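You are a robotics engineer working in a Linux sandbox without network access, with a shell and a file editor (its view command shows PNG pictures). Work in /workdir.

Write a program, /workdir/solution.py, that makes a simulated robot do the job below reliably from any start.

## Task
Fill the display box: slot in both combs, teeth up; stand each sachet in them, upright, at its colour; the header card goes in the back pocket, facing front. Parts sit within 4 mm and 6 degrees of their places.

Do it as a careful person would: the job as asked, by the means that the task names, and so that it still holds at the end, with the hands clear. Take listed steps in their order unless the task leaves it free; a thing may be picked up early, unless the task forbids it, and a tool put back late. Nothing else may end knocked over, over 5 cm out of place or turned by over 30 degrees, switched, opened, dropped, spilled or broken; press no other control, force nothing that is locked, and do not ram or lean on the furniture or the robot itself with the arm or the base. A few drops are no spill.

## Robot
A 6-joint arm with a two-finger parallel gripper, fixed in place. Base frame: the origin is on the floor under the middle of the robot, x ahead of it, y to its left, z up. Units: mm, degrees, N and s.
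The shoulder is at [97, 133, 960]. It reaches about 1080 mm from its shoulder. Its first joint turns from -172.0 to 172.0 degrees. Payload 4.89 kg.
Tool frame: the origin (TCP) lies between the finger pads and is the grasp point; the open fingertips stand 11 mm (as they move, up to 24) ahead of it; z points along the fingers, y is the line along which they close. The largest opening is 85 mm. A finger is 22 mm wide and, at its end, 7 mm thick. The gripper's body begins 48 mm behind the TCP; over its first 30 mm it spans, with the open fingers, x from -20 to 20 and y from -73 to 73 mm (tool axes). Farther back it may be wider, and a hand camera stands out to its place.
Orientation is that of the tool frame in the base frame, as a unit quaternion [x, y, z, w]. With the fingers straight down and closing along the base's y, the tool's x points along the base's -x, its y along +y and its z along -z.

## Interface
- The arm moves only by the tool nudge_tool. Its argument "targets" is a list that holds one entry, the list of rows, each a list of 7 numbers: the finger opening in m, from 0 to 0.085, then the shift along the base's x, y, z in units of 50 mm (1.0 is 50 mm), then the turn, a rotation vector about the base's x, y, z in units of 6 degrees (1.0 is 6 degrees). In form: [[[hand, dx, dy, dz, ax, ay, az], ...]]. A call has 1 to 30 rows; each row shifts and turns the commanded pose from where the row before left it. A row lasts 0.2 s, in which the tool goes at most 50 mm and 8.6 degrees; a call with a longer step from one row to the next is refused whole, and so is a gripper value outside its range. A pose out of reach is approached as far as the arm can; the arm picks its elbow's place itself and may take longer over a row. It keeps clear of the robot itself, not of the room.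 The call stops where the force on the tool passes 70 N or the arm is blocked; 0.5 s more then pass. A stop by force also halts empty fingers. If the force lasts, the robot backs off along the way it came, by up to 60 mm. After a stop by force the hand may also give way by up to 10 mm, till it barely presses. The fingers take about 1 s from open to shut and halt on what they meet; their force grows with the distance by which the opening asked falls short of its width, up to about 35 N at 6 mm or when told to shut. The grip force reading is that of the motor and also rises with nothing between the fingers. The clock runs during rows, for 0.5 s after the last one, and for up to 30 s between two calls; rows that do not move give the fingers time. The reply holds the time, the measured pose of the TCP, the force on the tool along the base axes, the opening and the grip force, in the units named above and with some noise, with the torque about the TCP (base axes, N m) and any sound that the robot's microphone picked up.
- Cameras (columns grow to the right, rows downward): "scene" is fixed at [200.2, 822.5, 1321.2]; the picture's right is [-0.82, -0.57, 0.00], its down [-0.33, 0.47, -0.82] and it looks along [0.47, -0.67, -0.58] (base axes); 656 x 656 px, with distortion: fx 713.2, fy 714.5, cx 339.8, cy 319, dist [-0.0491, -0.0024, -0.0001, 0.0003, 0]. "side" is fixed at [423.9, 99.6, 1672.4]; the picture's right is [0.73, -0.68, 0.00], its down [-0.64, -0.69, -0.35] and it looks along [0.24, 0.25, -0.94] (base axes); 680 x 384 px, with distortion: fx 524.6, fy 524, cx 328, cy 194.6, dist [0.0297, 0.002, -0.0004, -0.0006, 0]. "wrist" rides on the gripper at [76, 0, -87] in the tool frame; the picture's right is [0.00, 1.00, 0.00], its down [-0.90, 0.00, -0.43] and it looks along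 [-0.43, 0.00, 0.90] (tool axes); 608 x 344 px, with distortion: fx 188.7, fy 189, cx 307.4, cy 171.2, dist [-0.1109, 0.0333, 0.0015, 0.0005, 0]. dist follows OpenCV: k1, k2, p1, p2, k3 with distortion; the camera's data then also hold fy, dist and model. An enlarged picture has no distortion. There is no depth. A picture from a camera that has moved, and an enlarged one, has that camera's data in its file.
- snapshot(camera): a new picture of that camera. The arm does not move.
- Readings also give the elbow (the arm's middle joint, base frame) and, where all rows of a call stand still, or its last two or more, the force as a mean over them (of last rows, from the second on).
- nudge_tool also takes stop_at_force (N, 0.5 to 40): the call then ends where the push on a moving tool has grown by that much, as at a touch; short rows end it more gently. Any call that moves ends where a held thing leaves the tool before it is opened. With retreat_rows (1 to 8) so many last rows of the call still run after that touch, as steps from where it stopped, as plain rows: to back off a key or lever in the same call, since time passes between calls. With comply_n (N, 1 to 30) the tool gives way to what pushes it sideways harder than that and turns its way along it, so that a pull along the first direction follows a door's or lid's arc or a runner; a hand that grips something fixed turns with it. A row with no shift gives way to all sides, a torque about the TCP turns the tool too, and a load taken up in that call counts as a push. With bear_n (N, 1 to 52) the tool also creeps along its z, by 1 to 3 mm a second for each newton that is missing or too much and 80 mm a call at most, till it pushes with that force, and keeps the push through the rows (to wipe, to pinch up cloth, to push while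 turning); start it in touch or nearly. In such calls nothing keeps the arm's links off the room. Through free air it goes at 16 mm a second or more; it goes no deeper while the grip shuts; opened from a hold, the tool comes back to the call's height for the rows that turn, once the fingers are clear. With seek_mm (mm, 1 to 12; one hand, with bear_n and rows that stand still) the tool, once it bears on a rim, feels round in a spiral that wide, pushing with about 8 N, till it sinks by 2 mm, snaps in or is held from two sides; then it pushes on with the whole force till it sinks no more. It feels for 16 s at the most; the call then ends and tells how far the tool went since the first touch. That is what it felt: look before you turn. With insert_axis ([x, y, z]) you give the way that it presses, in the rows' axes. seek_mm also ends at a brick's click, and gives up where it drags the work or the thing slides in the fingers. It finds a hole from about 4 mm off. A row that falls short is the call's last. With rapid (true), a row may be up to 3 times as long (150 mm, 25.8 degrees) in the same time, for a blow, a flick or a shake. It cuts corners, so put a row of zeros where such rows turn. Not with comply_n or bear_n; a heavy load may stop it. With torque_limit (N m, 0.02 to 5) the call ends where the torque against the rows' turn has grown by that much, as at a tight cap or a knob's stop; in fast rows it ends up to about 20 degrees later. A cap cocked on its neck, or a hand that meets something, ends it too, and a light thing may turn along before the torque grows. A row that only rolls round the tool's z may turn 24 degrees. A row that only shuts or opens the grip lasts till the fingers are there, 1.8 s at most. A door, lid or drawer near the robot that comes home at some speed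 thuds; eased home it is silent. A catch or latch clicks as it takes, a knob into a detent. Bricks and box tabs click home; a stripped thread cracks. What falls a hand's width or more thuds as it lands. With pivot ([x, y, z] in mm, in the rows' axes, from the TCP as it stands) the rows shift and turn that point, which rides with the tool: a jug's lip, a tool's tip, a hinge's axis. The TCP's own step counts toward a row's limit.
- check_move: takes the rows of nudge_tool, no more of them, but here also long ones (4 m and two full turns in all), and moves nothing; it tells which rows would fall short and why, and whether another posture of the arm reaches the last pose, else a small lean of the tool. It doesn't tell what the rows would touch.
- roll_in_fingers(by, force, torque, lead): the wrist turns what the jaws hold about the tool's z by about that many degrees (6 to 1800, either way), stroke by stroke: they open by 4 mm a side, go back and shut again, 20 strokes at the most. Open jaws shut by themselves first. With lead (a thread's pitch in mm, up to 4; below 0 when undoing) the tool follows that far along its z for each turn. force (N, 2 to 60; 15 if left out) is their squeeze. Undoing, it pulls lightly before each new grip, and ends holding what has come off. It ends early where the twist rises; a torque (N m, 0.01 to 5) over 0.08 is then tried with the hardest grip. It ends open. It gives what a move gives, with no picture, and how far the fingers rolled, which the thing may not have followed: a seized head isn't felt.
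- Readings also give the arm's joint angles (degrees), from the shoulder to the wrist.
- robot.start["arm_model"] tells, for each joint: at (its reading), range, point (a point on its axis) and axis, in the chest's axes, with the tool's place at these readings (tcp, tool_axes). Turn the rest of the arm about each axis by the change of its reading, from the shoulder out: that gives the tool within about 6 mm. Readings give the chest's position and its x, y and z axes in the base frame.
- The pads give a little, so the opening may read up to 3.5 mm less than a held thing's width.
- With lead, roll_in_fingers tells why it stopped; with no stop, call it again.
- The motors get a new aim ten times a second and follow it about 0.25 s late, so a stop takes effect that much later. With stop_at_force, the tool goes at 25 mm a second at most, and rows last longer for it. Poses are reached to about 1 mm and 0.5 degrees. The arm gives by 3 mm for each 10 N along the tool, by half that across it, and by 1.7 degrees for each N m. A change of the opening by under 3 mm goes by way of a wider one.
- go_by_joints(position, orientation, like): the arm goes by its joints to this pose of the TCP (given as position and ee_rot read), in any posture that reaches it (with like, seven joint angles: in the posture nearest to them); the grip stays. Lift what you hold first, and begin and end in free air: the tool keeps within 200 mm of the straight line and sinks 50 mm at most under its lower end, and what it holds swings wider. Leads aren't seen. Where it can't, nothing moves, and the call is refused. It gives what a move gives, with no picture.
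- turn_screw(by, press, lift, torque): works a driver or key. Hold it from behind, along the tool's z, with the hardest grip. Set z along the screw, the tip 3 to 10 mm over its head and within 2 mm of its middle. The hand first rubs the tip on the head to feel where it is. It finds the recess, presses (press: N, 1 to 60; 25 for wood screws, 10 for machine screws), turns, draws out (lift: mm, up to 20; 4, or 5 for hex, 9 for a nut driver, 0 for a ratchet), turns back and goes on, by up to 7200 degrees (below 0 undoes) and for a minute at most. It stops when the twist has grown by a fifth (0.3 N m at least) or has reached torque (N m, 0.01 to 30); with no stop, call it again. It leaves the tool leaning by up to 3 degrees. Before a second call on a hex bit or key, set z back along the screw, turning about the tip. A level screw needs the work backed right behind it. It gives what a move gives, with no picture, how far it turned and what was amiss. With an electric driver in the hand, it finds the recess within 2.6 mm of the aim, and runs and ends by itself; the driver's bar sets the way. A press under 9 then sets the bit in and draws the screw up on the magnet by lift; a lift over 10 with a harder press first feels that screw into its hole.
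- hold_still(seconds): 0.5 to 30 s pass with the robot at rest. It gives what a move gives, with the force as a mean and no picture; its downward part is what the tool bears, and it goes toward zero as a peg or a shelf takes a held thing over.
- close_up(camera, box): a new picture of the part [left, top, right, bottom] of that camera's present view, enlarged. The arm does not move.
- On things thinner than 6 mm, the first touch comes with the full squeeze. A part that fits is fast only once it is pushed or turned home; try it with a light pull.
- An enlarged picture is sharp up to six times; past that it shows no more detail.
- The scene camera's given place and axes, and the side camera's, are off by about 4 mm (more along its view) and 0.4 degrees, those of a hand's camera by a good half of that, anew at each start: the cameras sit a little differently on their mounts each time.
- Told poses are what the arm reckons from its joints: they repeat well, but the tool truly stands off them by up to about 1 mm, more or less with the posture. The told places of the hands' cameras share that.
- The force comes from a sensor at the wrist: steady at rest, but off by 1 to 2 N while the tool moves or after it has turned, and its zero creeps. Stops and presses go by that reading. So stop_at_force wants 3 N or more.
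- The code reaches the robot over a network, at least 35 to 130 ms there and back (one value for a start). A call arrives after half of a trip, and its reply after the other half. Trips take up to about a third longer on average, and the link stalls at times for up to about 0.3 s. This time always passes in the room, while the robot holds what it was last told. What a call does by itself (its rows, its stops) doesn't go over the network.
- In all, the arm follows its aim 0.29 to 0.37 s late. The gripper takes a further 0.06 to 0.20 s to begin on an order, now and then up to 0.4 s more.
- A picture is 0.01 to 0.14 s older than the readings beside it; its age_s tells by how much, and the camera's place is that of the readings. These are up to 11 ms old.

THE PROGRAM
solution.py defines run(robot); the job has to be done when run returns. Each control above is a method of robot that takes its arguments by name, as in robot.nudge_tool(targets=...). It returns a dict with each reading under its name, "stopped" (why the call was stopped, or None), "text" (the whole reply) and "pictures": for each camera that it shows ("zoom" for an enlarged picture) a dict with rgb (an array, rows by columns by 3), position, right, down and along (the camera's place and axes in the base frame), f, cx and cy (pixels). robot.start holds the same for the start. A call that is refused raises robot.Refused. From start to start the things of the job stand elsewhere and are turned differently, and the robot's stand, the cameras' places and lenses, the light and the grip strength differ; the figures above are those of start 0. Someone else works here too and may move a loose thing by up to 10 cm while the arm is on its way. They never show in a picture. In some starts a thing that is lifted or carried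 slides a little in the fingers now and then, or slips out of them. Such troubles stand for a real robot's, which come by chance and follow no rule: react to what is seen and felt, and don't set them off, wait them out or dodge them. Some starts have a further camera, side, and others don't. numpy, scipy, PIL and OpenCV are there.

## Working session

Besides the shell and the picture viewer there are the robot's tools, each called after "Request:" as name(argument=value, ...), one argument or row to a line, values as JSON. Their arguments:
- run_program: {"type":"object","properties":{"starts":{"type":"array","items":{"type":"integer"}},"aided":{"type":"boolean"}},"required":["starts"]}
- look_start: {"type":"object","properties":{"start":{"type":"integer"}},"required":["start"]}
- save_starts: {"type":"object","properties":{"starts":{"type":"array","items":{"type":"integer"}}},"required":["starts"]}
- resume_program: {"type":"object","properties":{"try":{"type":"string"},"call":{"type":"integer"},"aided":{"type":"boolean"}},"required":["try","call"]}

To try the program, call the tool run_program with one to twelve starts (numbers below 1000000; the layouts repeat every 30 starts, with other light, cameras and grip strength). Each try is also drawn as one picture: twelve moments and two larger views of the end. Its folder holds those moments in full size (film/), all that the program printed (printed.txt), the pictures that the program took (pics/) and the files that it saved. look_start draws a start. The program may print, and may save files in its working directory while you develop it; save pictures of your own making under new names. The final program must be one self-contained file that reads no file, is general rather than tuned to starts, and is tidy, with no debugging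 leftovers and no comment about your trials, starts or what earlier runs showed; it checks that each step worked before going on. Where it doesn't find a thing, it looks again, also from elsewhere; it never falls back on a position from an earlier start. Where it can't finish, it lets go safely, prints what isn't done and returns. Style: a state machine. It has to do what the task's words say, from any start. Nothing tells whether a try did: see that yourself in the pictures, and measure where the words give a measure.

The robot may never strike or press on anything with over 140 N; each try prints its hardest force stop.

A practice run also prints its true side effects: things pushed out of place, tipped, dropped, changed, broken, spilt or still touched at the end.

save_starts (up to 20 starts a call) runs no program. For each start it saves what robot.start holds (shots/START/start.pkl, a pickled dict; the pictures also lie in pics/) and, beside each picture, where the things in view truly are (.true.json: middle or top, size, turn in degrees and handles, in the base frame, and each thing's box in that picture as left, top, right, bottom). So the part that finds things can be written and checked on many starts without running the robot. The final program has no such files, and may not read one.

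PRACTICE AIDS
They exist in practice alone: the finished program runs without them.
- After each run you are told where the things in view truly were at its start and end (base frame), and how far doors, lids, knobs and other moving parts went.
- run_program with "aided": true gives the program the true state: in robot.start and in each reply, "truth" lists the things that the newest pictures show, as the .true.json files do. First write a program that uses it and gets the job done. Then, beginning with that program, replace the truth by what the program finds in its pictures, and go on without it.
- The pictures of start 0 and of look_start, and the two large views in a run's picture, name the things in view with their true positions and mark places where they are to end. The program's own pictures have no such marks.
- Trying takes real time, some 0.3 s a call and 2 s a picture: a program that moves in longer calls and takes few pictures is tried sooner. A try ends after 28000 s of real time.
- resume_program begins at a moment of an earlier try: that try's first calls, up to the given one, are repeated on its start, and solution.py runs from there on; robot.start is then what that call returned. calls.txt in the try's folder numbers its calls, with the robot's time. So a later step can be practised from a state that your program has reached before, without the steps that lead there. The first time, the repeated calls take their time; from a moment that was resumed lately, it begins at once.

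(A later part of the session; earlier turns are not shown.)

```bash
cd /workdir/dev; cat p4_find.py
```

```text
# ---------------------------------------------------------------- finding by colour
# A pattern lists (colour, weight, points): where a thing shows that colour, and, with a
# weight below zero, where round it the colour has to end.

SURE_FIT = 0.8


def ramp(values, zero, one):
    return np.clip((values - zero) / (one - zero), 0, 1)


def colour_maps(rgb):
    """How well each pixel fits each of the colours that the things have."""
    hue, saturation, value = cv2.split(cv2.cvtColor(cv2.GaussianBlur(rgb, (0, 0), 0.8) / 255, cv2.COLOR_RGB2HSV))
    hue = wrapped(hue - 60) + 60
    maps = {
        "green": ramp(hue, 59, 80) * ramp(hue, 190, 170) * ramp(saturation, 0.12, 0.25),
        "yellow": ramp(hue, 22, 30) * ramp(hue, 76, 64) * ramp(saturation + hue / 70, 1.22, 1.36),
        "red": ramp(hue, -30, -15) * ramp(hue, 21, 11) * ramp(saturation, 0.42, 0.58),
        "white": ramp(saturation, 0.28, 0.15) * ramp(value, 0.4, 0.7),
    }
    maps["print"] = np.maximum.reduce([maps[colour] for colour in COLOURS])
    return maps


def box_pattern(stripes):
    ys = MIDDLE_Y + np.linspace(-1, 1, 5) * (STRIPE_HALF_Y - 7)
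    xs = np.linspace(-1, 1, 3) * (STRIPE / 2 - 6)
    pattern = [(colour, 1 / 3, grid(k * STRIPE + xs, ys, FLOOR)) for k, colour in enumerate(stripes, -1)]
    ring = np.r_[grid(np.array([-1, 1]) * (1.5 * STRIPE + 7), ys, FLOOR),
                 grid(np.linspace(-80, 80, 6), MIDDLE_Y + np.array([-1, 1]) * (STRIPE_HALF_Y + 8), FLOOR)]
    return pattern + [("print", -0.7, ring)]


def comb_pattern():
    teeth, top = (np.arange(SLOTS + 1) - SLOTS / 2) * PITCH, COMB_SIZE[2]
    beyond = grid(np.array([-1, 1]) * (teeth[-1] + PITCH), 0, top)
    return [("white", 1.0, grid(teeth, 0, top)), ("white", -0.8, grid(teeth, (-11, 11), top)),
            ("white", -0.2, grid(teeth[1:] - PITCH / 2, 0, top)), ("white", -0.2, beyond)]


def sheet_pattern(colour, half_length, top, depths):
    """An upright sheet whose colour reaches its upper edge, and is bare of print at two depths under it."""
    xs = np.linspace(-1, 1, 7) * (half_length - depths[0])
    upper, lower = top - np.array(depths)
    beyond = grid(np.array([-1, 1]) * (half_length + 6), 0, (upper, lower))
    return [(colour, 0.65, grid(xs, 0, upper)), (colour, 0.35, grid(xs, 0, lower)),
            (colour, -0.6, grid(xs, 0, top + 9)), (colour, -0.4, beyond)]


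def pattern_of(body):
    if body.shape is BOX:
        return box_pattern(body.colour)
    if body.shape is COMB:
        return comb_pattern()
    if body.shape is CARD:
        return sheet_pattern("green", CARD_SIZE[0] / 2, CARD_SIZE[2], (12, 48))
    return sheet_pattern(body.colour, LABEL_HALF, SACHET_SIZE[2], (6, 36))


def colour_at(views, colour, points):
    """The mean over the views of a colour at an array of points; zero where no view shows one."""
    total, count = np.zeros((2, *points.shape[:-1]), np.float32)
    for view in views:
        pixels = view.project(points)
        valid = view.sample(view.uncovered, pixels)
        total += valid * view.sample(view.colours[colour], pixels)
        count += valid
    return total / np.maximum(count, 1.0)


def candidates(pattern, views, centre, radius, yaws, cell=2.0, count=1):
    """The best (score, pose) of a pattern that stands level with the centre, within radius of it."""
    half = int(radius / cell)
    margin = int(max(np.linalg.norm(points[:, :2], axis=1).max() for _, _, points in pattern) / cell) + 2
    steps = np.arange(-half - margin, half + margin + 1) * cell
    plane = (grid(steps, steps, 0) + centre).reshape(len(steps), len(steps), 3)
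    layers = {(colour, z): None for colour, _, points in pattern for z in points[:, 2]}
    layers = {(colour, z): colour_at(views, colour, plane + z * Z) for colour, z in layers}
    size = 2 * half + 1
    best, best_yaw = np.full((2, size, size), -1.0, np.float32)
    for yaw in yaws:
        score = np.zeros((size, size), np.float32)
        for colour, weight, points in pattern:
            cells = np.round(transform(pose(rz=yaw), points)[:, :2] / cell).astype(int) + margin
            score += weight / len(points) * sum(layers[colour, z][i:i + size, j:j + size]
                                                for (i, j), z in zip(cells, points[:, 2]))
        best_yaw[score > best] = yaw
        best = np.maximum(best, score)
    peaks = np.argwhere((best == cv2.dilate(best, np.ones((9, 9)))) & (best > 0.1))
    peaks = sorted(peaks, key=lambda peak: -best[tuple(peak)])[:count]
    return [(float(best[i, j]), pose(*plane[i + margin, j + margin], 0, 0, best_yaw[i, j])) for i, j in peaks]


def colour_match(body, views, others):
    """The share of the body's visible coloured points that show their colour."""
    matches = []
    for view, (colour, weight, points) in itertools.product(views, pattern_of(body)):
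        points = transform(body.pose, points)
        points = points[view.shows(points, [other for other in others if other is not body])]
        if weight > 0 and len(points):
            matches.extend(view.sample(view.colours[colour], view.project(points)[None])[0])
    return float(np.mean(matches)) if matches else 0.0


def measure(body, views, others, slack=4.0):
    """Refit a body that stands within slack of where it is believed; return how well it fits, zero if it is not there."""
    believed = body.pose
    turn = np.degrees(slack / (body.shape.size[0] / 2))
    search = (slack, slack, 0, 0, 0, turn)
    if body.shape is BOX:
        agreement = fit_edges(body, views, others, [search], np.array([slack, slack, 1, 0, 0, turn]) / 8)
        there = agreement > 0.62
    elif body.shape is COMB:
        agreement = fit_edges(body, views, others, [search], (slack, slack, 1.0, 0.7, 0.2, turn))
        there = agreement > 0.5
    else:
        searches = [(slack, slack + 4, 0, 5, 0, turn), (1.5, 1.5, 1.5, 3, 0, 0.8)]
        agreement = fit_edges(body, views, others, searches, (slack, slack + 4, 1.0, 3.0, 0.2, turn))
        there = agreement > 0.4 and colour_match(body, views, others) > 0.2
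    if not there:
        body.pose = believed
    return agreement * there


def locate(part, views, others):
    """Measure a part from where it is believed and, unless that is a sure fit, from spots round there."""
    believed, fits = part.pose, []
    for shift in ((0, 0), *itertools.product((-6, 6), (-8, 0, 8))):
        part.pose = believed @ pose(*shift)
        fits.append((measure(part, views, others, 5.0), part.pose))
        if fits[-1][0] > SURE_FIT:
            break
    agreement, best = max(fits, key=lambda fit: fit[0])
    part.pose = best if agreement else believed
    return agreement


def stripe_orders():
    return [COLOURS[k:] + COLOURS[:k] for k in range(len(COLOURS))]


def box_candidates(views, centre, radius, heights, cell, count=1):
    """Boxes whose floor stripes would explain the views, the likeliest first."""
    found = [(score, Body("display box", BOX, matrix, stripes))
             for stripes, height in itertools.product(stripe_orders(), heights)
             for score, matrix in candidates(box_pattern(stripes), views, np.r_[centre[:2], height], radius,
                                             np.arange(0, 360, 1.25 * cell), cell, count)]
    return [box for score, box in sorted(found, key=lambda entry: -entry[0]) if score > 0.45]


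def face_box(box, views):
    """The box fitted to its edges, either way round, or None if neither way fits."""
    about_stripes = pose(0, MIDDLE_Y, 0, rz=180) @ pose(0, -MIDDLE_Y, 0)
    options = [box, Body(box.name, BOX, box.pose @ about_stripes, box.colour[::-1])]
    searches = [(8, 8, 0, 0, 0, 4), (3, 3, 14, 0, 0, 0), (3, 3, 2, 0, 0, 1)]
    agreements = [np.mean([fit_edges(option, [view], [], searches, (8, 8, 10, 0, 0, 4)) for view in views])
                  for option in options]
    return options[np.argmax(agreements)] if max(agreements) > 0.5 else None


def face_card(card, views, others):
    """Turn the card's frame so that its print faces -y; return whether a face was seen well enough."""
    lettering = grid(np.linspace(-55, 55, 56), 0, np.linspace(0.45, 0.9, 25) * CARD_SIZE[2])
    points, vote = transform(card.pose, lettering), 0.0
    for view in views:
        eye = transform(inverse(card.pose), view.pose[:3, 3]) - lettering.mean(axis=0)
        seen = view.shows(points, [other for other in others if other is not card])
        if abs(eye[1]) > 0.25 * norm(eye) and seen.mean() > 0.7:
            shade = np.log(view.sample(view.rgb, view.project(points).reshape(56, 25, 2)).mean(axis=2) + 10)
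            detail = (shade - cv2.GaussianBlur(shade, (0, 0), 3)).ravel()[seen].std()
            vote += -eye[1] / norm(eye) * np.clip(np.log(detail / 0.09), -1, 1)
    if vote < 0:
        card.pose = card.pose @ pose(rz=180)
    return abs(vote) > 0.1


def overlaps(part, others):
    length, _, height = part.shape.size
    points = transform(part.pose, grid(np.linspace(-0.4, 0.4, 15) * length, 0, (RACK_TOP, height - 10)))
    return any(body.distance(points) < 6 for body in others)


def find_standing(shape, colour, wanted, views, centre, radius, others):
    """Up to so many parts of one sort that stand in racks and are not among the others, the surest first."""
    name = {COMB: "comb", CARD: "header card"}.get(shape, f"{colour} sachet")
    pattern, fitted = pattern_of(Body(name, shape, None, colour)), {}
    for score, matrix in candidates(pattern, views, centre, radius, np.arange(0, 180, 3), count=wanted + 6):
        part = Body(name, shape, matrix, colour)
        if score > 0.3 and not overlaps(part, others):
            agreement = measure(part, views, [*others, *fitted], 14.0 if shape is CARD else 8.0)
            if agreement > 0.5 and (shape is not CARD or face_card(part, views, others)):
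                fitted[part] = agreement + colour_match(part, views, others)
    found = []
    for part in sorted(fitted, key=fitted.get, reverse=True):
        if not overlaps(part, [*others, *found]):
            found.append(part)
    return found[:wanted]
```

```bash
cd /workdir/dev; cat p5_fallen.py p6_arm.py p7_plan.py
```

```text
# ---------------------------------------------------------------- finding a sachet that has fallen
# The views vote, cell by cell of the space, for colour that no known thing explains. A plate
# of the label's size is fitted to the votes, and then the whole sachet to its edges.

CELL, FALL_HEIGHT = 4.0, 160.0
PLATE = grid(np.linspace(-38, 38, 7), 0, np.linspace(-36, 36, 7))
TO_MIDDLE = pose(z=SACHET_SIZE[2] / 2)


def explained(view, colour, bodies):
    """One where the view shows that colour on a known thing."""
    mask = np.zeros(view.rgb.shape[:2], np.float32)
    for body in bodies:
        if body.shape is BOX:
            xs = (body.colour.index(colour) - 1) * STRIPE + np.arange(-34, 35, 2)
            points = np.r_[grid(xs, np.arange(*INNER_Y, 2), FLOOR), grid(xs, -BOX_HALF_Y, np.arange(0, RIM, 2))]
        elif colour == (body.colour or "green") and body.shape is not COMB:
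            points = body.shape.skin(3.0)
        else:
            continue
        points = transform(body.pose, points)
        columns, rows = view.project(points[view.shows(points, bodies, body)]).astype(int).T
        mask[rows, columns] = 1.0
    return cv2.dilate(mask, np.ones((7, 7)))


def votes_for(colour, points, views, bodies):
    """From 1 where all views show unexplained colour to -1 where none shows the colour; hidden points count as 0."""
    votes = np.zeros(len(points))
    for view in views:
        shade = cv2.morphologyEx(view.colours[colour], cv2.MORPH_CLOSE, np.ones((5, 5)))
        evidence = shade * (2 - 0.85 * explained(view, colour, bodies)) - 1
        seen = view.shows(points, bodies)
        columns, rows = np.round(view.project(points[seen])).astype(int).T
        votes[seen] += evidence[rows, columns] / len(views)
    return votes


def best_plate(votes, cells, random):
    """The pose of the plate that gathers most votes, by rounds of random trials round the best so far."""
    likely = np.maximum(gaussian_filter(np.maximum(votes, 0) ** 2, 2.0), 1e-6).ravel() ** 2
    middles = cells[random.choice(len(cells), 40000, p=likely / likely.sum())]
    turns = Rotation.from_quat(random.normal(size=(len(middles), 4)))
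    for spread in (10.0, 7.0, 5.0, 3.0, 2.0, 1.0):
        points = middles[:, None] + np.einsum("nij,pj->npi", turns.as_matrix(), PLATE)
        scores = map_coordinates(votes, np.moveaxis(points - cells[0], -1, 0) / CELL, order=1, cval=-1.0).mean(axis=1)
        ranks = np.argsort(-scores)
        best = pose(*middles[ranks[0]], *turns[ranks[0]].as_rotvec(degrees=True))
        parents = np.repeat(ranks[:150], 80)
        middles = middles[parents] + random.normal(0, spread / 2, (len(parents), 3))
        turns = Rotation.from_rotvec(random.normal(0, spread, (len(parents), 3)), degrees=True) * turns[parents]
    return best


def lettering(sachet, views, bodies):
    """How much more print there is where the sachet's name should be than at the other edge of its label."""
    shares = []
    for heights in (np.arange(54, 66, 1.5), np.arange(14, 26, 1.5)):
        points, shown = transform(sachet.pose, grid(np.arange(-24, 25, 1.5), 0, heights)), []
        for view in views:
            eye = transform(inverse(sachet.pose), view.pose[:3, 3])
            seen = points[view.shows(points, bodies)]
            if abs(eye[1]) > 0.2 * norm(eye) and len(seen) > 60:
                shade = np.log(view.sample(view.rgb, view.project(seen)[None])[0].mean(axis=1) + 10)
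                shown.append(np.abs(np.diff(shade)).mean())
        shares.append(np.mean(shown) if shown else 0.03)
    return shares[0] - shares[1]


def find_fallen(colour, views, centre, radius, bodies):
    """A sachet of that colour, in any pose within radius of the centre on the table, or None."""
    steps, heights = np.arange(-radius, radius, CELL), np.arange(0, FALL_HEIGHT, CELL)
    cells = grid(steps, steps, heights) + centre
    votes = votes_for(colour, cells, views, bodies).reshape(len(steps), len(steps), len(heights))
    plate, fitted = best_plate(votes, cells, np.random.default_rng(0)), {}
    for quarter in (0, 90):
        sachet = Body(f"{colour} sachet", LOOSE_SACHET, plate @ pose(ry=quarter) @ inverse(TO_MIDDLE), colour)
        searches = [(8, 5, 8, 0, 6, 0), (0, 5, 3, 8, 0, 5), (3, 2, 3, 3, 3, 2)]
        fitted[sachet] = fit_edges(sachet, views, bodies, searches, (8, 8, 8, 8, 8, 8))
    sachet = max(fitted, key=fitted.get)
    if lettering(sachet, views, bodies) < 0:
        sachet.pose = sachet.pose @ TO_MIDDLE @ pose(ry=180) @ inverse(TO_MIDDLE)
    return sachet if fitted[sachet] > 0.4 and colour_match(sachet, views, bodies) > 0.3 else None
# ---------------------------------------------------------------- the arm

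SHOULDER, WRIST_LENGTH, WRIST_OFFSET, WRIST_LINK = np.array([60.0, 0.0, 960.0]), 242.0, 133.0, 100.0
MAX_STRETCH, MAX_ROLL = 806.0, 165.0
FINGERTIP, WIDE_GAP = 24.0, 15.0
DOWN = pose(ry=180)
WRIST_SKIN = wrist_shape().skin(12.0)


class Mishap(Exception):
    """A step did not go as planned."""


def pointing(yaw, pitch=0.0):
    """Fingers down, the camera looking along yaw; pitch swings the fingers that way too."""
    return pose(rz=yaw) @ pose(ry=-pitch) @ DOWN


def bearing(point):
    return np.degrees(np.arctan2(point[1] - SHOULDER[1], point[0] - SHOULDER[0]))


def posture(tool):
    """How far upper arm and forearm stretch for this pose, and the first and last joint's angles."""
    wrist = tool[:3, 3] - WRIST_LENGTH * tool[:3, 2] - SHOULDER
    first = np.arctan2(wrist[1], wrist[0]) - np.arcsin(min(1.0, WRIST_OFFSET / norm(wrist[:2])))
    side = np.array([-np.sin(first), np.cos(first), 0.0])
    link = np.cross(tool[:3, 2], side)
    link /= norm(link)
    last = np.arctan2(link @ tool[:3, 1], -link @ tool[:3, 0])
    return norm(wrist - WRIST_OFFSET * side - WRIST_LINK * link), np.degrees(first), np.degrees(last)


def tilt_and_yaw(tool):
    """The tool's tilt from fingers down, as a rotation vector, and its yaw as the last joint counts it."""
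    axis = np.cross(-Z, tool[:3, 2])
    tilt = np.degrees(np.arccos(np.clip(-tool[2, 2], -1, 1))) * axis / max(norm(axis), 1e-9)
    _, first, last = posture(tool)
    return np.r_[tilt[:2], first - last + wrapped(heading(pose(0, 0, 0, *-tilt) @ tool @ DOWN) - first + last)]


def between(start, end, step):
    """Poses on the way from start to end, at most step mm and 7 degrees apart."""
    first, last = (np.r_[tool[:3, 3], tilt_and_yaw(tool)] for tool in (start, end))
    count = int(max(norm((last - first)[:3]) / step, norm((last - first)[3:]) / 7.0)) + 1
    return [pose(*values[:5]) @ pointing(values[5]) for values in np.linspace(first, last, count + 1)[1:]]


def leaned(tool, pivot, limit, axis=None):
    """The pose, leaned towards the robot about a level axis just enough to be reached, or None."""
    across = pose(rz=bearing(pivot))[:3, 1]
    axis = -across if axis is None else -np.sign(axis @ across) * axis
    for angle in np.arange(0, limit + 0.01, 0.5):
        candidate = turned(tool, pivot, angle * axis)
        stretch, _, last = posture(candidate)
        if stretch <= MAX_STRETCH:
            return candidate if abs(last) <= MAX_ROLL else None
    return None


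class Arm:
    """Moves the tool to poses of the base frame, and takes pictures with the hand camera."""

    def __init__(self, robot):
        self.robot, self.reading = robot, robot.start
        self.lens = robot.start["pictures"]["wrist"]
        self.camera = inverse(self.pose) @ View(self.lens).told
        self.mount = np.zeros(6)
        self.opening = 85.0
        self.aim = self.pose        # the commanded pose, which the measured one scatters round

    @property
    def pose(self):
        matrix = pose(*self.reading["position"])
        matrix[:3, :3] = Rotation.from_quat(self.reading["ee_rot"]).as_matrix()
        return matrix

    @property
    def width(self):
        return self.reading["gripper_width"]

    def move(self, *targets, step=40.0, touch=None, rest=0):
        """Go through the poses. With touch (N), stop at a contact and return whether there was one."""
        poses = [self.aim]
        for target in targets:
            poses += between(poses[-1], target, step)
        poses += poses[-1:] * rest
        rows = [[self.opening / 1000, *(b[:3, 3] - a[:3, 3]) / 50, *twist(b @ inverse(a))[3:] / 6]
                for a, b in zip(poses, poses[1:])]
        options = {"stop_at_force": touch} if touch else {}
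        for first in range(0, len(rows), 30):
            self.reading = self.robot.nudge_tool(targets=[np.array(rows[first:first + 30]).tolist()], **options)
            self.aim, stopped = self.pose, self.reading["stopped"]
            if touch and stopped and "as much as was asked" in stopped:
                return True
            if stopped:
                raise Mishap(stopped)
        miss = twist(inverse(poses[-1]) @ self.pose)
        if norm(miss[:3]) > 6.0:
            raise Mishap("the arm fell short of its aim")
        if norm(miss[:3]) < 2.0:
            self.aim = poses[-1] @ pose(*0.25 * miss)
        return False

    def set_fingers(self, opening):
        self.opening = opening
        self.move(rest=3)

    def look(self, points, border=15.0):
        """An enlarged picture that just holds the points."""
        height, width = self.lens["rgb"].shape[:2]
        local = transform(inverse(self.pose @ self.camera), points)
        rays = np.c_[np.clip(local[:, :2] / np.maximum(local[:, 2:], 10.0), -1.7, 1.7), np.ones(len(local))]
        pixels = cv2.projectPoints(rays, np.zeros(3), np.zeros(3), lens_matrix(self.lens),
                                   np.array(self.lens["dist"], float))[0][:, 0]
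        low, high = np.clip([pixels.min(axis=0) - border, pixels.max(axis=0) + border], 0, (width, height))
        half = np.clip(np.max((high - low) / (width, height)), 0.3, 1.0) * np.array([width, height]) / 2
        middle = np.clip((low + high) / 2, half, (width, height) - half)
        reply = self.robot.close_up(camera="wrist", box=np.round(np.r_[middle - half, middle + half]).astype(int).tolist())
        return View(reply["pictures"]["zoom"], self.mount, Body("hand", hand_shape(self.width), self.pose))


def clearance(tools, points, bodies):
    """The least gap between the bodies and some points of the tool frame, over several poses."""
    cloud = np.concatenate([transform(tool, points) for tool in tools])
    cloud = cloud[cloud[:, 2] < max((body.corners()[:, 2].max() for body in bodies), default=0) + 30]
    return min((body.distance(cloud) for body in bodies if len(cloud)), default=30.0)


def route(start, goal, points, bodies):
    """Waypoints from start to goal that lift the points of the tool frame clear over the bodies.

    They cross at the least height that leaves a wide gap, else as high as the arm can.
    """
    least = min(WIDE_GAP, 0.8 * clearance([start, goal], points, bodies))
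    reach, found = max(MAX_STRETCH, posture(start)[0]) + 5, None
    for height in max(start[2, 3], goal[2, 3]) + np.arange(0, 260, 15):
        over = [shifted(tool, (height - tool[2, 3]) * Z) for tool in (start, goal)]
        over = [tool if height - end[2, 3] < 1 else leaned(tool, tool[:3, 3] - 100 * Z, 30)
                for tool, end in zip(over, (start, goal))]
        if over[0] is None or over[1] is None:
            continue
        way = [start, *over, goal]
        up, across, down = (between(a, b, 10.0) for a, b in zip(way, way[1:]))
        tools = up + across + down
        if max(posture(tool)[0] for tool in tools) < reach and clearance(tools, points, bodies) >= least:
            found = [b for a, b in zip(way, way[1:]) if not np.allclose(a, b)]
            if clearance(across, points, bodies) >= WIDE_GAP:
                break
    if found is None:
        raise Mishap("there is no free way for the hand")
    return found
# ---------------------------------------------------------------- how each part is handled

@dataclass(frozen=True)
class Kind:
    """How to handle a kind of part. Heights are those of its foot over the foot of the box."""
    width: float                # between the shut fingers
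    opening: float              # of the fingers as they come down round it
    release: float              # and as they leave it
    holds: tuple                # where along it the fingers may take it
    depth: float                # of the grasp point under its top
    max_pitch: float            # of the hand, within the part's plane
    side_step: float            # of the camera, to see its face
    lifted: float               # clear of its rack and its neighbours
    high: float                 # clear of all that is in the box before it
    hover: float                # just over the mouth of its slot
    mouth: float
    seat: float
    search: tuple               # the step aside after it has caught on the mouth
    tilt: float = 0.0           # within its plane, if it goes in by one corner
    sway: float = 0.0           # of that corner, to either side of its place
    max_lean: float = 0.0       # out of its plane, which its rack and its slot leave room for


KINDS = {
    COMB: Kind(width=4.0, opening=22.0, release=10.0, holds=tuple(PITCH * np.arange(-3, 4)), depth=-1.0,
               max_pitch=55, side_step=0.0, lifted=68.0, high=80.0, hover=60.0, mouth=RIM, seat=FLOOR,
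               search=(0.0, 1.2), tilt=4.0, sway=2.0),
    SACHET: Kind(width=5.0, opening=22.0, release=8.5, holds=(-15.0, 0.0, 15.0), depth=2.0,
                 max_pitch=35, side_step=45.0, lifted=104.0, high=118.0, hover=62.0, mouth=FLOOR + COMB_SIZE[2],
                 seat=FLOOR + SPINE, search=(2.0, 0.0)),
    CARD: Kind(width=3.0, opening=50.0, release=9.0, holds=(-55.0, -28.0, 0.0, 28.0, 55.0), depth=10.0,
               max_pitch=50, side_step=60.0, lifted=62.0, high=130.0, hover=90.0, mouth=RIM, seat=FLOOR,
               search=(0.0, 0.9), tilt=7.0, sway=3.5, max_lean=5.5),
}
POCKET_PLAY, AIR_LEAN, THROUGH, CORNER_DEPTH = 1.6, 12.0, 10.0, 7.0


@dataclass(eq=False)
class Place:
    """Where a part belongs, in the box's frame."""
    name: str
    shape: Shape
    local: np.ndarray
    colour: str = None

    def suits(self, part):
        return part.shape is self.shape and part.colour == self.colour

    def occupant(self, box):
        """A part that stands exactly in this place."""
        return Body(self.name, self.shape, self.local, self.colour, holder=box)


def places_in(box):
    places = [Place(f"{name} comb", COMB, pose(0, y, FLOOR)) for name, y in zip(("back", "front"), GUIDES_Y)]
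    for slot in range(SLOTS):
        colour = box.colour[slot * len(box.colour) // SLOTS]
        local = pose((slot - (SLOTS - 1) / 2) * PITCH, MIDDLE_Y, KINDS[SACHET].seat, rz=90)
        places.append(Place(f"{colour} sachet in slot {slot + 1}", SACHET, local, colour))
    return places + [Place("header card", CARD, pose(0, POCKET_Y, FLOOR))]


def misplacement(part, target):
    """The distance of the part's middle from its place, and the angle between them."""
    middle = pose(z=part.shape.size[2] / 2)
    error = twist(inverse(target @ middle) @ part.pose @ middle)
    return norm(error[:3]), norm(error[3:])


def upright(part):
    """The part's pose once the fingers have righted it in its slot."""
    foot = transform(part.pose, (0, 0, 12)) - 12 * Z
    return pose(*foot, rz=heading(part.pose))


def near_side(part):
    """The sign of the part's y that points to the robot."""
    return np.sign(part.pose[:3, 1] @ (SHOULDER - part.pose[:3, 3]))


def near_end(target):
    """The sign of the pose's x that points to the robot."""
    return np.sign(target[:3, 0] @ (SHOULDER - target[:3, 3]))


def holding(foot, height, grip, max_lean):
    """The tool pose that holds a part with its foot at a height over the pose foot, or None."""
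    raised = shifted(foot, height * Z)
    return leaned(raised @ grip, raised[:3, 3], max_lean, raised[:3, 0])


def lean_of(matrix):
    """How far a part leans out of the upright plane."""
    return abs(np.degrees(np.arcsin(matrix[2, 1])))


def picking(foot, grip, kind):
    """The tool poses over the part, at the grasp and with the part lifted, or None."""
    grasp = holding(foot, 0, grip, kind.max_lean)
    if grasp is None:
        return None
    over = shifted(grasp, (kind.depth + FINGERTIP + 16) * Z)
    tools = [leaned(over, over[:3, 3], 6), grasp, holding(foot, kind.lifted - RACK_FLOOR, grip, 2 * kind.max_lean)]
    return None if any(tool is None for tool in tools) else tools


def placing(target, grip, shape):
    """The tool poses with the part high over its place, hovering, through the mouth, and at its deepest.

    A comb or the card fits its slot closely from end to end. So it goes in by one corner, short of the
    slot's end, and slides to that end before the other corner comes down: three more poses after hovering.
    """
    def held(height, max_lean, motion=np.eye(4)):
        return holding(target, height - kind.seat, motion @ grip, max_lean)

    kind, end = KINDS[shape], near_end(target)
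    way, sway = [held(kind.hover, 0)], pose(end * kind.sway)
    if kind.tilt:
        corner = end * shape.size[0] / 2
        tilt = pose(corner, ry=end * kind.tilt) @ pose(-corner)
        way = [held(kind.hover, AIR_LEAN, inverse(sway) @ tilt)]
        way += [held(kind.mouth - CORNER_DEPTH, AIR_LEAN, motion) for motion in (inverse(sway) @ tilt, sway @ tilt, sway)]
    tools = [held(kind.high, AIR_LEAN), *way, held(kind.mouth - THROUGH, kind.max_lean, sway)]
    if any(tool is None for tool in tools):
        return None
    slope = np.tan(np.radians(lean_of(tools[-1] @ inverse(grip))))
    depth = min(kind.mouth - kind.seat, POCKET_PLAY / max(slope, 1e-3))
    return tools + [shifted(tools[-1], (THROUGH - depth) * Z)]


def choose_grip(part, target, bodies):
    """The tool's pose in the part's frame, and the turn of the target, that suit both ends best."""
    kind, foot = KINDS[part.shape], upright(part)
    pitches = np.arange(-kind.max_pitch, kind.max_pitch + 1, 5)
    turns = (0,) if part.shape is CARD else (0, 180)
    options = []
    for hold, pitch, side in itertools.product(kind.holds, pitches, (0, 180)):
        grip = pose(hold, 0, part.shape.size[2] - kind.depth) @ pointing(side, pitch)
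        pick = picking(foot, grip, kind)
        for turn in turns if pick else ():
            place = placing(target @ pose(rz=turn), grip, part.shape)
            if place:
                leans = sum(lean_of(tool @ inverse(grip)) for tool in (pick[1], place[-1]))
                strain = max(posture(tool)[0] for tool in pick + place) - (MAX_STRETCH - 15)
                rolls = [posture(tool)[2] for tool in (pick[1], place[-1])]
                swing = abs(rolls[0] - rolls[1]) + abs(rolls[0]) / 4
                cost = max(-pitch, 1.5 * pitch) / 10 + abs(hold) / 25 + 2 * leans + max(strain, 0) / 8 + swing / 60
                options.append((cost, grip, turn, pick + place))
    others = [body for body in bodies if body is not part]
    for _, grip, turn, tools in sorted(options, key=lambda option: option[0]):
        if clearance(tools, WRIST_SKIN, others) > 3.0:
            return grip, turn
    return None
```

```bash
cd /workdir/dev; cat p8_job.py
```

```text
# ---------------------------------------------------------------- the job

TABLE_HEIGHTS = np.arange(660.0, 781.0, 20.0)
SURVEY_SPOTS = ((-260, -60), (-140, -210), (140, -210), (260, -90),
                (-380, -170), (-200, 20), (0, -120), (360, -190))
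SURVEY_STANCES = ((90, 280), (55, 250), (125, 300))
MAX_ATTEMPTS, MAX_MISHAPS = 6, 30
TOUCH_FORCE, FIRST_LIFT, SAFE_HEIGHT = 4.0, 30.0, 200.0
EMPTY_WIDTH, SEAM_WIDTH, WIDTH_CHANGE = 0.8, 4.3, 0.25
SEAM_SLIDE, MAX_SLIDE, MAX_PIVOT, EARLY_TOUCH = 20.0, 8.0, 3.0, 2.0
SEARCH_STEPS = (0, 0, 1, -1, 2, -2)
BOX_YIELD, PARTING_LEAN = 0.7, 2.0
SHIFT_LIMIT, ANGLE_LIMIT = 4.0 + 1.5, 6.0 + 2.0     # what the task allows, and the scatter of a measurement


@dataclass
class Handling:
    """How the part at hand is taken to its place, and how far that has got."""
    grip: np.ndarray                # the tool's planned pose in the part's frame
    turn: float                     # of the part in its place
    origin: np.ndarray = None       # the part's pose in its rack
    grasped: np.ndarray = None      # the part's pose in the tool's frame as the fingers shut
    width: float = None             # between the fingers then
    released: np.ndarray = None     # the tool's pose as it let go in the box
    delivered: bool = False
    box_confirmed: bool = False
    retaken: bool = False
    jams: int = 0


class Job:
    """The state machine. Each state is a method that returns the next state."""

    def __init__(self, robot):
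        self.robot, self.arm = robot, Arm(robot)
        self.box, self.places = None, []
        self.waiting, self.filled = [], {}      # the parts in the racks, and the part in each place
        self.place = self.part = self.handling = None
        self.attempts, self.mishaps = Counter(), 0
        self.stances = itertools.cycle(SURVEY_STANCES)

    def run(self):
        state = self.find_box
        while state:
            try:
                state = state()
            except (Mishap, self.robot.Refused) as mishap:
                print(f"{state.__name__}: {mishap}")
                self.mishaps += 1
                if self.mishaps < MAX_MISHAPS:
                    state = self.recover
                else:
                    state = self.give_up if self.mishaps < MAX_MISHAPS + 3 else self.report

    # -- what is known

    @property
    def holding(self):
        return self.part is not None and self.part.holder is self.arm

    @property
    def standing(self):
        return [self.box, *self.filled.values(), *self.waiting] if self.box else []

    @property
    def bodies(self):
        return self.standing + [self.part] * self.holding

    @property
    def kind(self):
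        return KINDS[self.part.shape]

    @property
    def target(self):
        return self.box.pose @ self.place.local @ pose(rz=self.handling.turn)

    @property
    def front(self):
        """The box's frame, turned if need be so that y points away from the robot."""
        away = self.box.pose[:2, 1] @ (self.box.pose[:2, 3] - SHOULDER[:2]) > 0
        return self.box.pose @ pose(rz=0 if away else 180)

    def empty_places(self):
        return [place for place in self.places if place not in self.filled]

    def open_places(self):
        """The empty places of the earliest step that can still be worked on."""
        empty = self.empty_places()
        if any(place.shape is COMB for place in empty):
            empty = [place for place in empty if place.shape is not SACHET]
        empty = [place for place in empty if self.attempts[place] < MAX_ATTEMPTS]
        return [place for place in empty if place.shape is empty[0].shape]

    def missing(self):
        """How many parts of each sort have not been found, the card first: it would pass for a green sachet."""
        wanted = Counter((place.shape, place.colour) for place in reversed(self.empty_places()))
        return wanted - Counter((part.shape, part.colour) for part in self.waiting)

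    # -- moving and looking

    def outline(self):
        """Points, in the tool's frame, on the hand and on what it holds."""
        points = [WRIST_SKIN, hand_shape(self.arm.opening).skin(12.0)]
        if self.holding:
            points.append(transform(self.part.local, self.part.shape.skin(8.0)))
        return np.concatenate(points)

    def travel(self, goal):
        self.arm.move(*route(self.arm.aim, goal, self.outline(), self.standing), rest=1)

    def rise(self):
        height = max(0.0, self.box.pose[2, 3] + SAFE_HEIGHT - self.arm.pose[2, 3])
        clear = leaned(shifted(self.arm.pose, height * Z), self.arm.pose[:3, 3] - 80 * Z, 15)
        if clear is not None:
            self.arm.move(clear, step=15)

    def look_from(self, tool, pivot, shown):
        """A picture of the points shown from that pose, leaned to be reached and raised to be clear of things."""
        for height in np.arange(0, 100, 20):
            goal = leaned(shifted(tool, height * Z), pivot, 45)
            if goal is not None and clearance([goal], self.outline(), self.standing) > 10:
                self.travel(goal)
                return self.arm.look(shown)
        raise Mishap("the camera cannot get to its place")

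    def look_down(self, point, yaw, height, shown, pitch=0.0):
        return self.look_from(pose(*point, rz=yaw) @ pose(ry=-pitch) @ pose(30, 0, height) @ DOWN, point, shown)

    def look_around(self, point, yaw, height, span):
        return self.look_down(point, yaw, height, point + grid((-span, span), (-span, span), (0, 100)))

    def look_beside(self, part, tool, side):
        """A picture of a standing part from just over the grasp, a little to one side of its plane."""
        step = side * KINDS[part.shape].side_step * part.pose[:3, 1]
        return self.look_from(shifted(tool, step + 60 * Z), tool[:3, 3] - 60 * Z, part.corners())

    def look_facing(self, part, side):
        """A picture of one face of a standing part, with both its ends."""
        foot = upright(part)
        point = transform(foot, (0, side * 0.5 * part.shape.size[2], 0))
        return self.look_down(point, heading(foot) - side * 90, part.shape.size[2] + 100, part.corners())

    def look_into_box(self):
        """Two pictures of all that is in the box, which is searched for if it is not where it was."""
        if not self.search_box(self.look_around(self.box.pose[:3, 3], heading(self.front) + 90, 280, 220)):
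            self.search_box(self.look_around(self.box.pose[:3, 3], heading(self.front) + 45, 280, 220))
        return [self.look_down(transform(self.front, (x, -30, 0)), heading(self.front) + 90, 240,
                               self.box.corners() + 40 * Z) for x in (-70, 70)]

    def search_box(self, view):
        """Refit the box in a view that shows it whole; search the view if it is not where it was."""
        believed = self.box.pose
        if measure(self.box, [view], self.bodies, 14.0):
            return True
        pattern = pattern_of(self.box) + [(colour, weight / SLOTS, transform(place.local, points))
                                          for place, part in self.filled.items() if place.shape is not COMB
                                          for colour, weight, points in pattern_of(part)]
        for _, matrix in candidates(pattern, [view], believed[:3, 3], 160, heading(believed) + np.arange(-60, 61, 3), 3.0, 4):
            self.box.pose = matrix
            if measure(self.box, [view], self.bodies, 14.0):
                return True
        self.box.pose = believed
        return False

    def box_is_there(self):
        return measure(self.box, [self.arm.look(self.box.corners())], self.bodies) or self.handling.box_confirmed

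    def confirm(self, place, views):
        """Count the place as filled only if its part is seen in it, in the views or else from close by."""
        part = self.filled.setdefault(place, place.occupant(self.box))

        def sits(views):
            part.local = place.local
            if not measure(part, views, self.bodies):
                return False
            shift, angle = misplacement(part, self.box.pose @ place.local)
            return shift < SHIFT_LIMIT and angle < ANGLE_LIMIT

        if views and sits(views):
            return True
        for side in np.array([1, -1]) * near_side(part):
            view = self.look_facing(place.occupant(self.box), side)
            measure(self.box, [view], self.bodies, 8.0)
            if sits([view]):
                return True
        del self.filled[place]
        return False

    # -- the part in the hand

    def check_grip(self):
        if not EMPTY_WIDTH < self.arm.width < self.kind.width + 2.0:
            raise Mishap(f"the {self.part.name} is not between the fingers")

    def take_hold(self, tool):
        if self.arm.move(tool, step=10, touch=1.5 * TOUCH_FORCE):
            raise Mishap(f"the fingers met something at the {self.part.name}")
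        self.arm.set_fingers(0.0)
        self.check_grip()

    def measure_hold(self):
        """Correct the part's pose in the hand, and return how far it has slid down since the grasp.

        A comb is seen. A sachet is felt, for it thins towards its seam. The card shows it only at a touch.
        """
        self.check_grip()
        grasped = self.handling.grasped
        if self.part.shape is SACHET and self.arm.width < SEAM_WIDTH:
            self.part.local = grasped @ pose(z=-SEAM_SLIDE)
        if self.part.shape is COMB:
            believed, self.part.local = self.part.local, grasped @ pose(z=-11)
            view = self.arm.look(self.part.corners())
            if fit_edges(self.part, [view], [], [(3, 1.5, 14, 0, 9, 0)], (3, 0.7, 15, 0.1, 4, 0.3)) < 0.45:
                self.part.local = believed
        return -twist(inverse(grasped) @ self.part.local)[2]

    def hold_is_firm(self):
        """Whether the part still lies in the fingers as it was grasped."""
        steady = abs(self.arm.width - self.handling.width) < WIDTH_CHANGE
        return self.measure_hold() < MAX_SLIDE and steady

    def has_pivoted(self):
        """Whether the part has turned in the fingers, as a long one does when only its end touches."""
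        before = self.part.local
        self.measure_hold()
        return abs(twist(inverse(before) @ self.part.local)[4]) > MAX_PIVOT

    def touched_early(self):
        """Whether a touch came with the part believed over the box. It has slid by that much, which is noted."""
        gap = self.part.corners()[:, 2].min() - self.box.corners()[:, 2].max()
        if gap > EARLY_TOUCH:
            self.part.local = self.part.local @ pose(z=-gap)
        return gap > EARLY_TOUCH

    def over_rack(self, height):
        """The tool pose that holds the part so high over the floor of the slot that it came from."""
        tool = holding(self.handling.origin, height, inverse(self.part.local), AIR_LEAN)
        if tool is None:
            raise Mishap(f"the rack of the {self.part.name} is out of reach")
        return tool

    def way_in(self):
        tools = placing(self.target, inverse(self.part.local), self.part.shape)
        if tools is None:
            raise Mishap(f"the place of the {self.place.name} is out of reach")
        return tools

    def let_go(self):
        """Open the fingers a little and draw them off the part."""
        self.arm.set_fingers(self.kind.release)
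        self.part.attach(None)
        self.arm.move(shifted(self.arm.aim, 50 * self.part.pose[:3, 2]), step=15)

    # -- states

    def find_box(self):
        """Look closely wherever the fixed cameras show stripes, then all round."""
        fixed = [View(picture) for name, picture in self.robot.start["pictures"].items() if name != "wrist"]
        height = np.median(TABLE_HEIGHTS)
        spots = [box.pose[:3, 3] for box in box_candidates(fixed, SHOULDER + 400 * X, 750, [height], 8.0, 2)[:3]]
        spots += [pose(*SHOULDER[:2], height, rz=turn)[:3] @ (700, 0, 0, 1) for turn in (0, 35, -35, 70, -70)]
        for spot in spots:
            view = self.look_around(spot, bearing(spot), 320, 400)
            for candidate in box_candidates([view], spot, 330, TABLE_HEIGHTS, 4.0)[:2]:
                self.box = face_box(candidate, [view])
                if self.box:
                    return self.calibrate_camera
        return self.report

    def calibrate_camera(self):
        """See the box from several sides to learn how the hand camera really sits."""
        for height in (200, 230):
            views = []
            for turn, pitch in ((180, 0), (120, 35), (60, 35), (0, 0), (90, 0)):
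                views.append(self.look_down(self.box.pose[:3, 3], heading(self.front) + turn, height + pitch / 2,
                                            self.box.corners(), pitch))
                if not pitch:
                    self.search_box(views[-1])
            box = face_box(self.box, views[-2:])
            if box and calibrate(box, views, least=3) and calibrate(box, views, least=4):
                self.box, self.places = box, places_in(box)
                return self.survey
        raise Mishap("the pictures of the box do not agree")

    def survey(self):
        """Look round the box from ever more spots until every part is found; each time from another stance."""
        turn, height = next(self.stances)
        self.arm.opening, self.waiting, views = 85.0, [], []
        for spot in SURVEY_SPOTS:
            views.append(self.look_around(transform(self.front, (*spot, 0)), heading(self.front) + turn, height, 330))
            if len(views) >= 4 and len(views) % 2 == 0:
                centre = transform(self.front, (0, -60, RACK_FLOOR))
                for (shape, colour), wanted in self.missing().items():
                    self.waiting += find_standing(shape, colour, wanted, views, centre, 480, self.bodies)
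                if not self.missing():
                    break
        return self.choose

    def choose(self):
        """Take up the first empty place for which there is a part; after a failure, with another part."""
        places, self.handling = self.open_places(), None
        for place in places:
            suited = [part for part in self.waiting if place.suits(part)]
            if suited:
                self.place, self.part = place, suited[self.attempts[place] % len(suited)]
                self.attempts[place] += 1
                return self.approach
        self.attempts.update(places)
        return self.survey if places else self.inspect

    def approach(self):
        """Plan the grip, and measure the part from close by."""
        plan = choose_grip(self.part, self.box.pose @ self.place.local, self.bodies)
        if plan is None:
            raise Mishap(f"no grip on the {self.part.name} reaches its place")
        self.handling, self.arm.opening = Handling(*plan), self.kind.opening
        grasp = upright(self.part) @ self.handling.grip
        nearer = near_side(self.part)
        views = [self.look_facing(self.part, nearer)] if self.part.shape is CARD else []
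        for side, enough in ((nearer, SURE_FIT), (-nearer, 0.0)):
            views.append(self.look_beside(self.part, grasp, side))
            if locate(self.part, views, self.bodies) > enough:
                return self.grasp
        raise Mishap(f"the {self.part.name} is not where it was")

    def grasp(self):
        foot, grip = upright(self.part), self.handling.grip
        tools = picking(foot, grip, self.kind)
        if tools is None:
            return self.choose
        over, grasp, _ = tools
        self.travel(over)
        self.take_hold(grasp)
        in_plane = twist(grip @ inverse(self.arm.pose) @ foot) * (1, 0, 1, 0, 1, 0)
        self.part.holder, self.part.local = self.arm, inverse(grip) @ pose(*in_plane)
        self.handling.grasped, self.handling.origin, self.handling.width = self.part.local, self.part.pose, self.arm.width
        self.waiting.remove(self.part)
        return self.lift

    def lift(self):
        """Draw the part out of its slot; stand it back and take it anew if it does not stay firm in the fingers."""
        for height, step in ((FIRST_LIFT, 10), (self.kind.lifted - RACK_FLOOR, 25)):
            self.arm.move(self.over_rack(height), step=step)
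            if not self.hold_is_firm():
                print(f"the {self.part.name} slid in the fingers")
                return self.put_back
        return self.carry

    def carry(self):
        """Bring the part high over its place, and see that the box is still there."""
        self.check_grip()
        self.travel(self.way_in()[0])
        self.handling.delivered = True
        self.measure_hold()
        return self.insert if self.box_is_there() else self.follow_box

    def follow_box(self):
        """Look for the box from higher up, the part still in the hand."""
        believed = self.box.pose
        for turn in (90, 45):
            if self.search_box(self.look_around(believed[:3, 3], heading(self.front) + turn, 280, 220)):
                self.handling.box_confirmed = norm(twist(inverse(believed) @ self.box.pose)) < 2.0
                return self.go_on
        raise Mishap("the box is not to be seen")

    def go_on(self):
        """After a hitch, bring the part to its place once more if that is still worth trying."""
        self.attempts[self.place] += 1
        in_reach = placing(self.target, inverse(self.part.local), self.part.shape)
        return self.carry if in_reach and self.attempts[self.place] <= MAX_ATTEMPTS else self.put_back

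    def insert(self):
        """Line the part up over its slot, feel it through the mouth and lower it until it touches."""
        if self.arm.move(self.way_in()[1], step=10, touch=TOUCH_FORCE, rest=1):
            raise Mishap(f"the {self.part.name} met something over the box")
        if not self.box_is_there():
            return self.follow_box
        if self.handling.jams:
            self.measure_hold()
        aside = SEARCH_STEPS[self.handling.jams] * self.target[:3, :2] @ self.kind.search
        hover, *entry, through, deep = (shifted(tool, aside) for tool in self.way_in()[1:])
        self.arm.move(hover)
        if entry:
            touched = self.arm.move(entry[0], step=1.2, touch=TOUCH_FORCE)
            if touched and self.touched_early():
                print(f"the {self.part.name} slid in the fingers")
                self.arm.move(hover, step=10)
                return self.put_back
            over = (self.arm.pose[2, 3] - entry[0][2, 3] + 3.0) * Z * touched
            self.arm.move(*(shifted(tool, over) for tool in entry), step=2, touch=2 * TOUCH_FORCE)
        if not (self.arm.move(through, step=1.2, touch=TOUCH_FORCE) or self.has_pivoted()):
            self.arm.move(shifted(deep, -3 * Z), step=3, touch=TOUCH_FORCE)
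            self.check_grip()
            return self.release
        print(f"the {self.part.name} caught on the way in")
        self.handling.jams, self.handling.box_confirmed = self.handling.jams + 1, False
        self.arm.move(hover, step=10)
        return self.insert if self.handling.jams < len(SEARCH_STEPS) else self.put_back

    def release(self):
        """Let go. A sachet leans away from the one before it meanwhile, or the finger would tip that over."""
        if self.part.shape is SACHET:
            self.arm.move(turned(self.arm.aim, self.target[:3, 3], PARTING_LEAN * self.box.pose[:3, 1]))
        self.handling.released = self.arm.aim
        self.box.pose = shifted(self.box.pose, BOX_YIELD * self.kind.sway * near_end(self.target) * self.target[:3, 0])
        self.let_go()
        self.filled[self.place] = self.place.occupant(self.box)
        return self.check

    def check(self):
        """See that the part sits in its place."""
        views = []
        if self.part.shape is not CARD:
            free_side = np.sign(self.part.pose[:3, 1] @ self.box.pose[:3, :3] @ (1, -1, 0))
            views.append(self.look_beside(self.part, self.target @ self.handling.grip, free_side))
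            measure(self.box, views, self.bodies)
        if self.confirm(self.place, views):
            return self.choose
        if self.handling.retaken:
            raise Mishap(f"the {self.place.name} still does not sit right")
        print(f"the {self.place.name} does not sit right")
        return self.retake

    def retake(self):
        """Take hold of the part where it was let go, and draw it out of the box for another try."""
        self.handling.retaken, self.arm.opening = True, 2 * self.kind.release
        self.travel(shifted(self.handling.released, 50 * self.part.pose[:3, 2]))
        self.take_hold(self.handling.released)
        self.part.attach(self.arm)
        self.arm.move(*reversed(self.way_in()[1:-1]), step=5)
        return self.carry

    def put_back(self):
        """Stand the part in the slot that it came from."""
        self.check_grip()
        origin, seat, over = self.handling.origin, self.over_rack(0), self.over_rack(FIRST_LIFT)
        if norm(self.arm.aim[:2, 3] - over[:2, 3]) > 4:
            self.travel(self.over_rack(self.kind.lifted - RACK_FLOOR))
            self.arm.move(over, step=10, touch=TOUCH_FORCE)
        for step in (0, 1, -1, 0.3):
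            aside = step * origin[:3, 1]
            if step:
                self.arm.move(over, shifted(over, aside), step=10)
            self.arm.move(shifted(seat, aside - 6 * Z), step=2, touch=TOUCH_FORCE)
            if self.arm.pose[2, 3] < seat[2, 3] + 8:
                break
        self.let_go()
        self.part.pose = origin
        self.waiting.append(self.part)
        return self.choose

    def recover(self):
        """Get clear; then go on with the part in the hand, or look afresh."""
        if not self.places:
            self.box = None
            return self.find_box
        if self.arm.width <= EMPTY_WIDTH:
            self.part = None
        if not self.holding and self.arm.opening == 0:
            self.arm.set_fingers(self.arm.width + 6.0)
        self.rise()
        if self.holding:
            return self.go_on
        views = self.look_into_box()
        if self.handling and self.handling.delivered:
            self.confirm(self.place, views)
        return self.survey

    def inspect(self):
        """Look over all but the combs, which are hidden now; go back to any place that turns out empty."""
        self.arm.opening = 85.0
        views = self.look_into_box()
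        for place in [place for place in self.filled if place.shape is not COMB]:
            self.confirm(place, views)
        return self.survey if self.open_places() else self.report

    def give_up(self):
        """Set down what is in the hand, and get clear."""
        if self.holding:
            self.arm.move(shifted(self.arm.aim, (self.box.pose[2, 3] - self.part.pose[2, 3]) * Z), step=3, touch=TOUCH_FORCE)
            self.let_go()
        if self.box:
            self.rise()
        return self.report

    def report(self):
        if not self.places:
            print("Not done: the box was not found.")
        elif self.empty_places():
            print("Not done:", ", ".join(place.name for place in self.empty_places()))
        else:
            print("The display box is filled.")


def run(robot):
    Job(robot).run()
```

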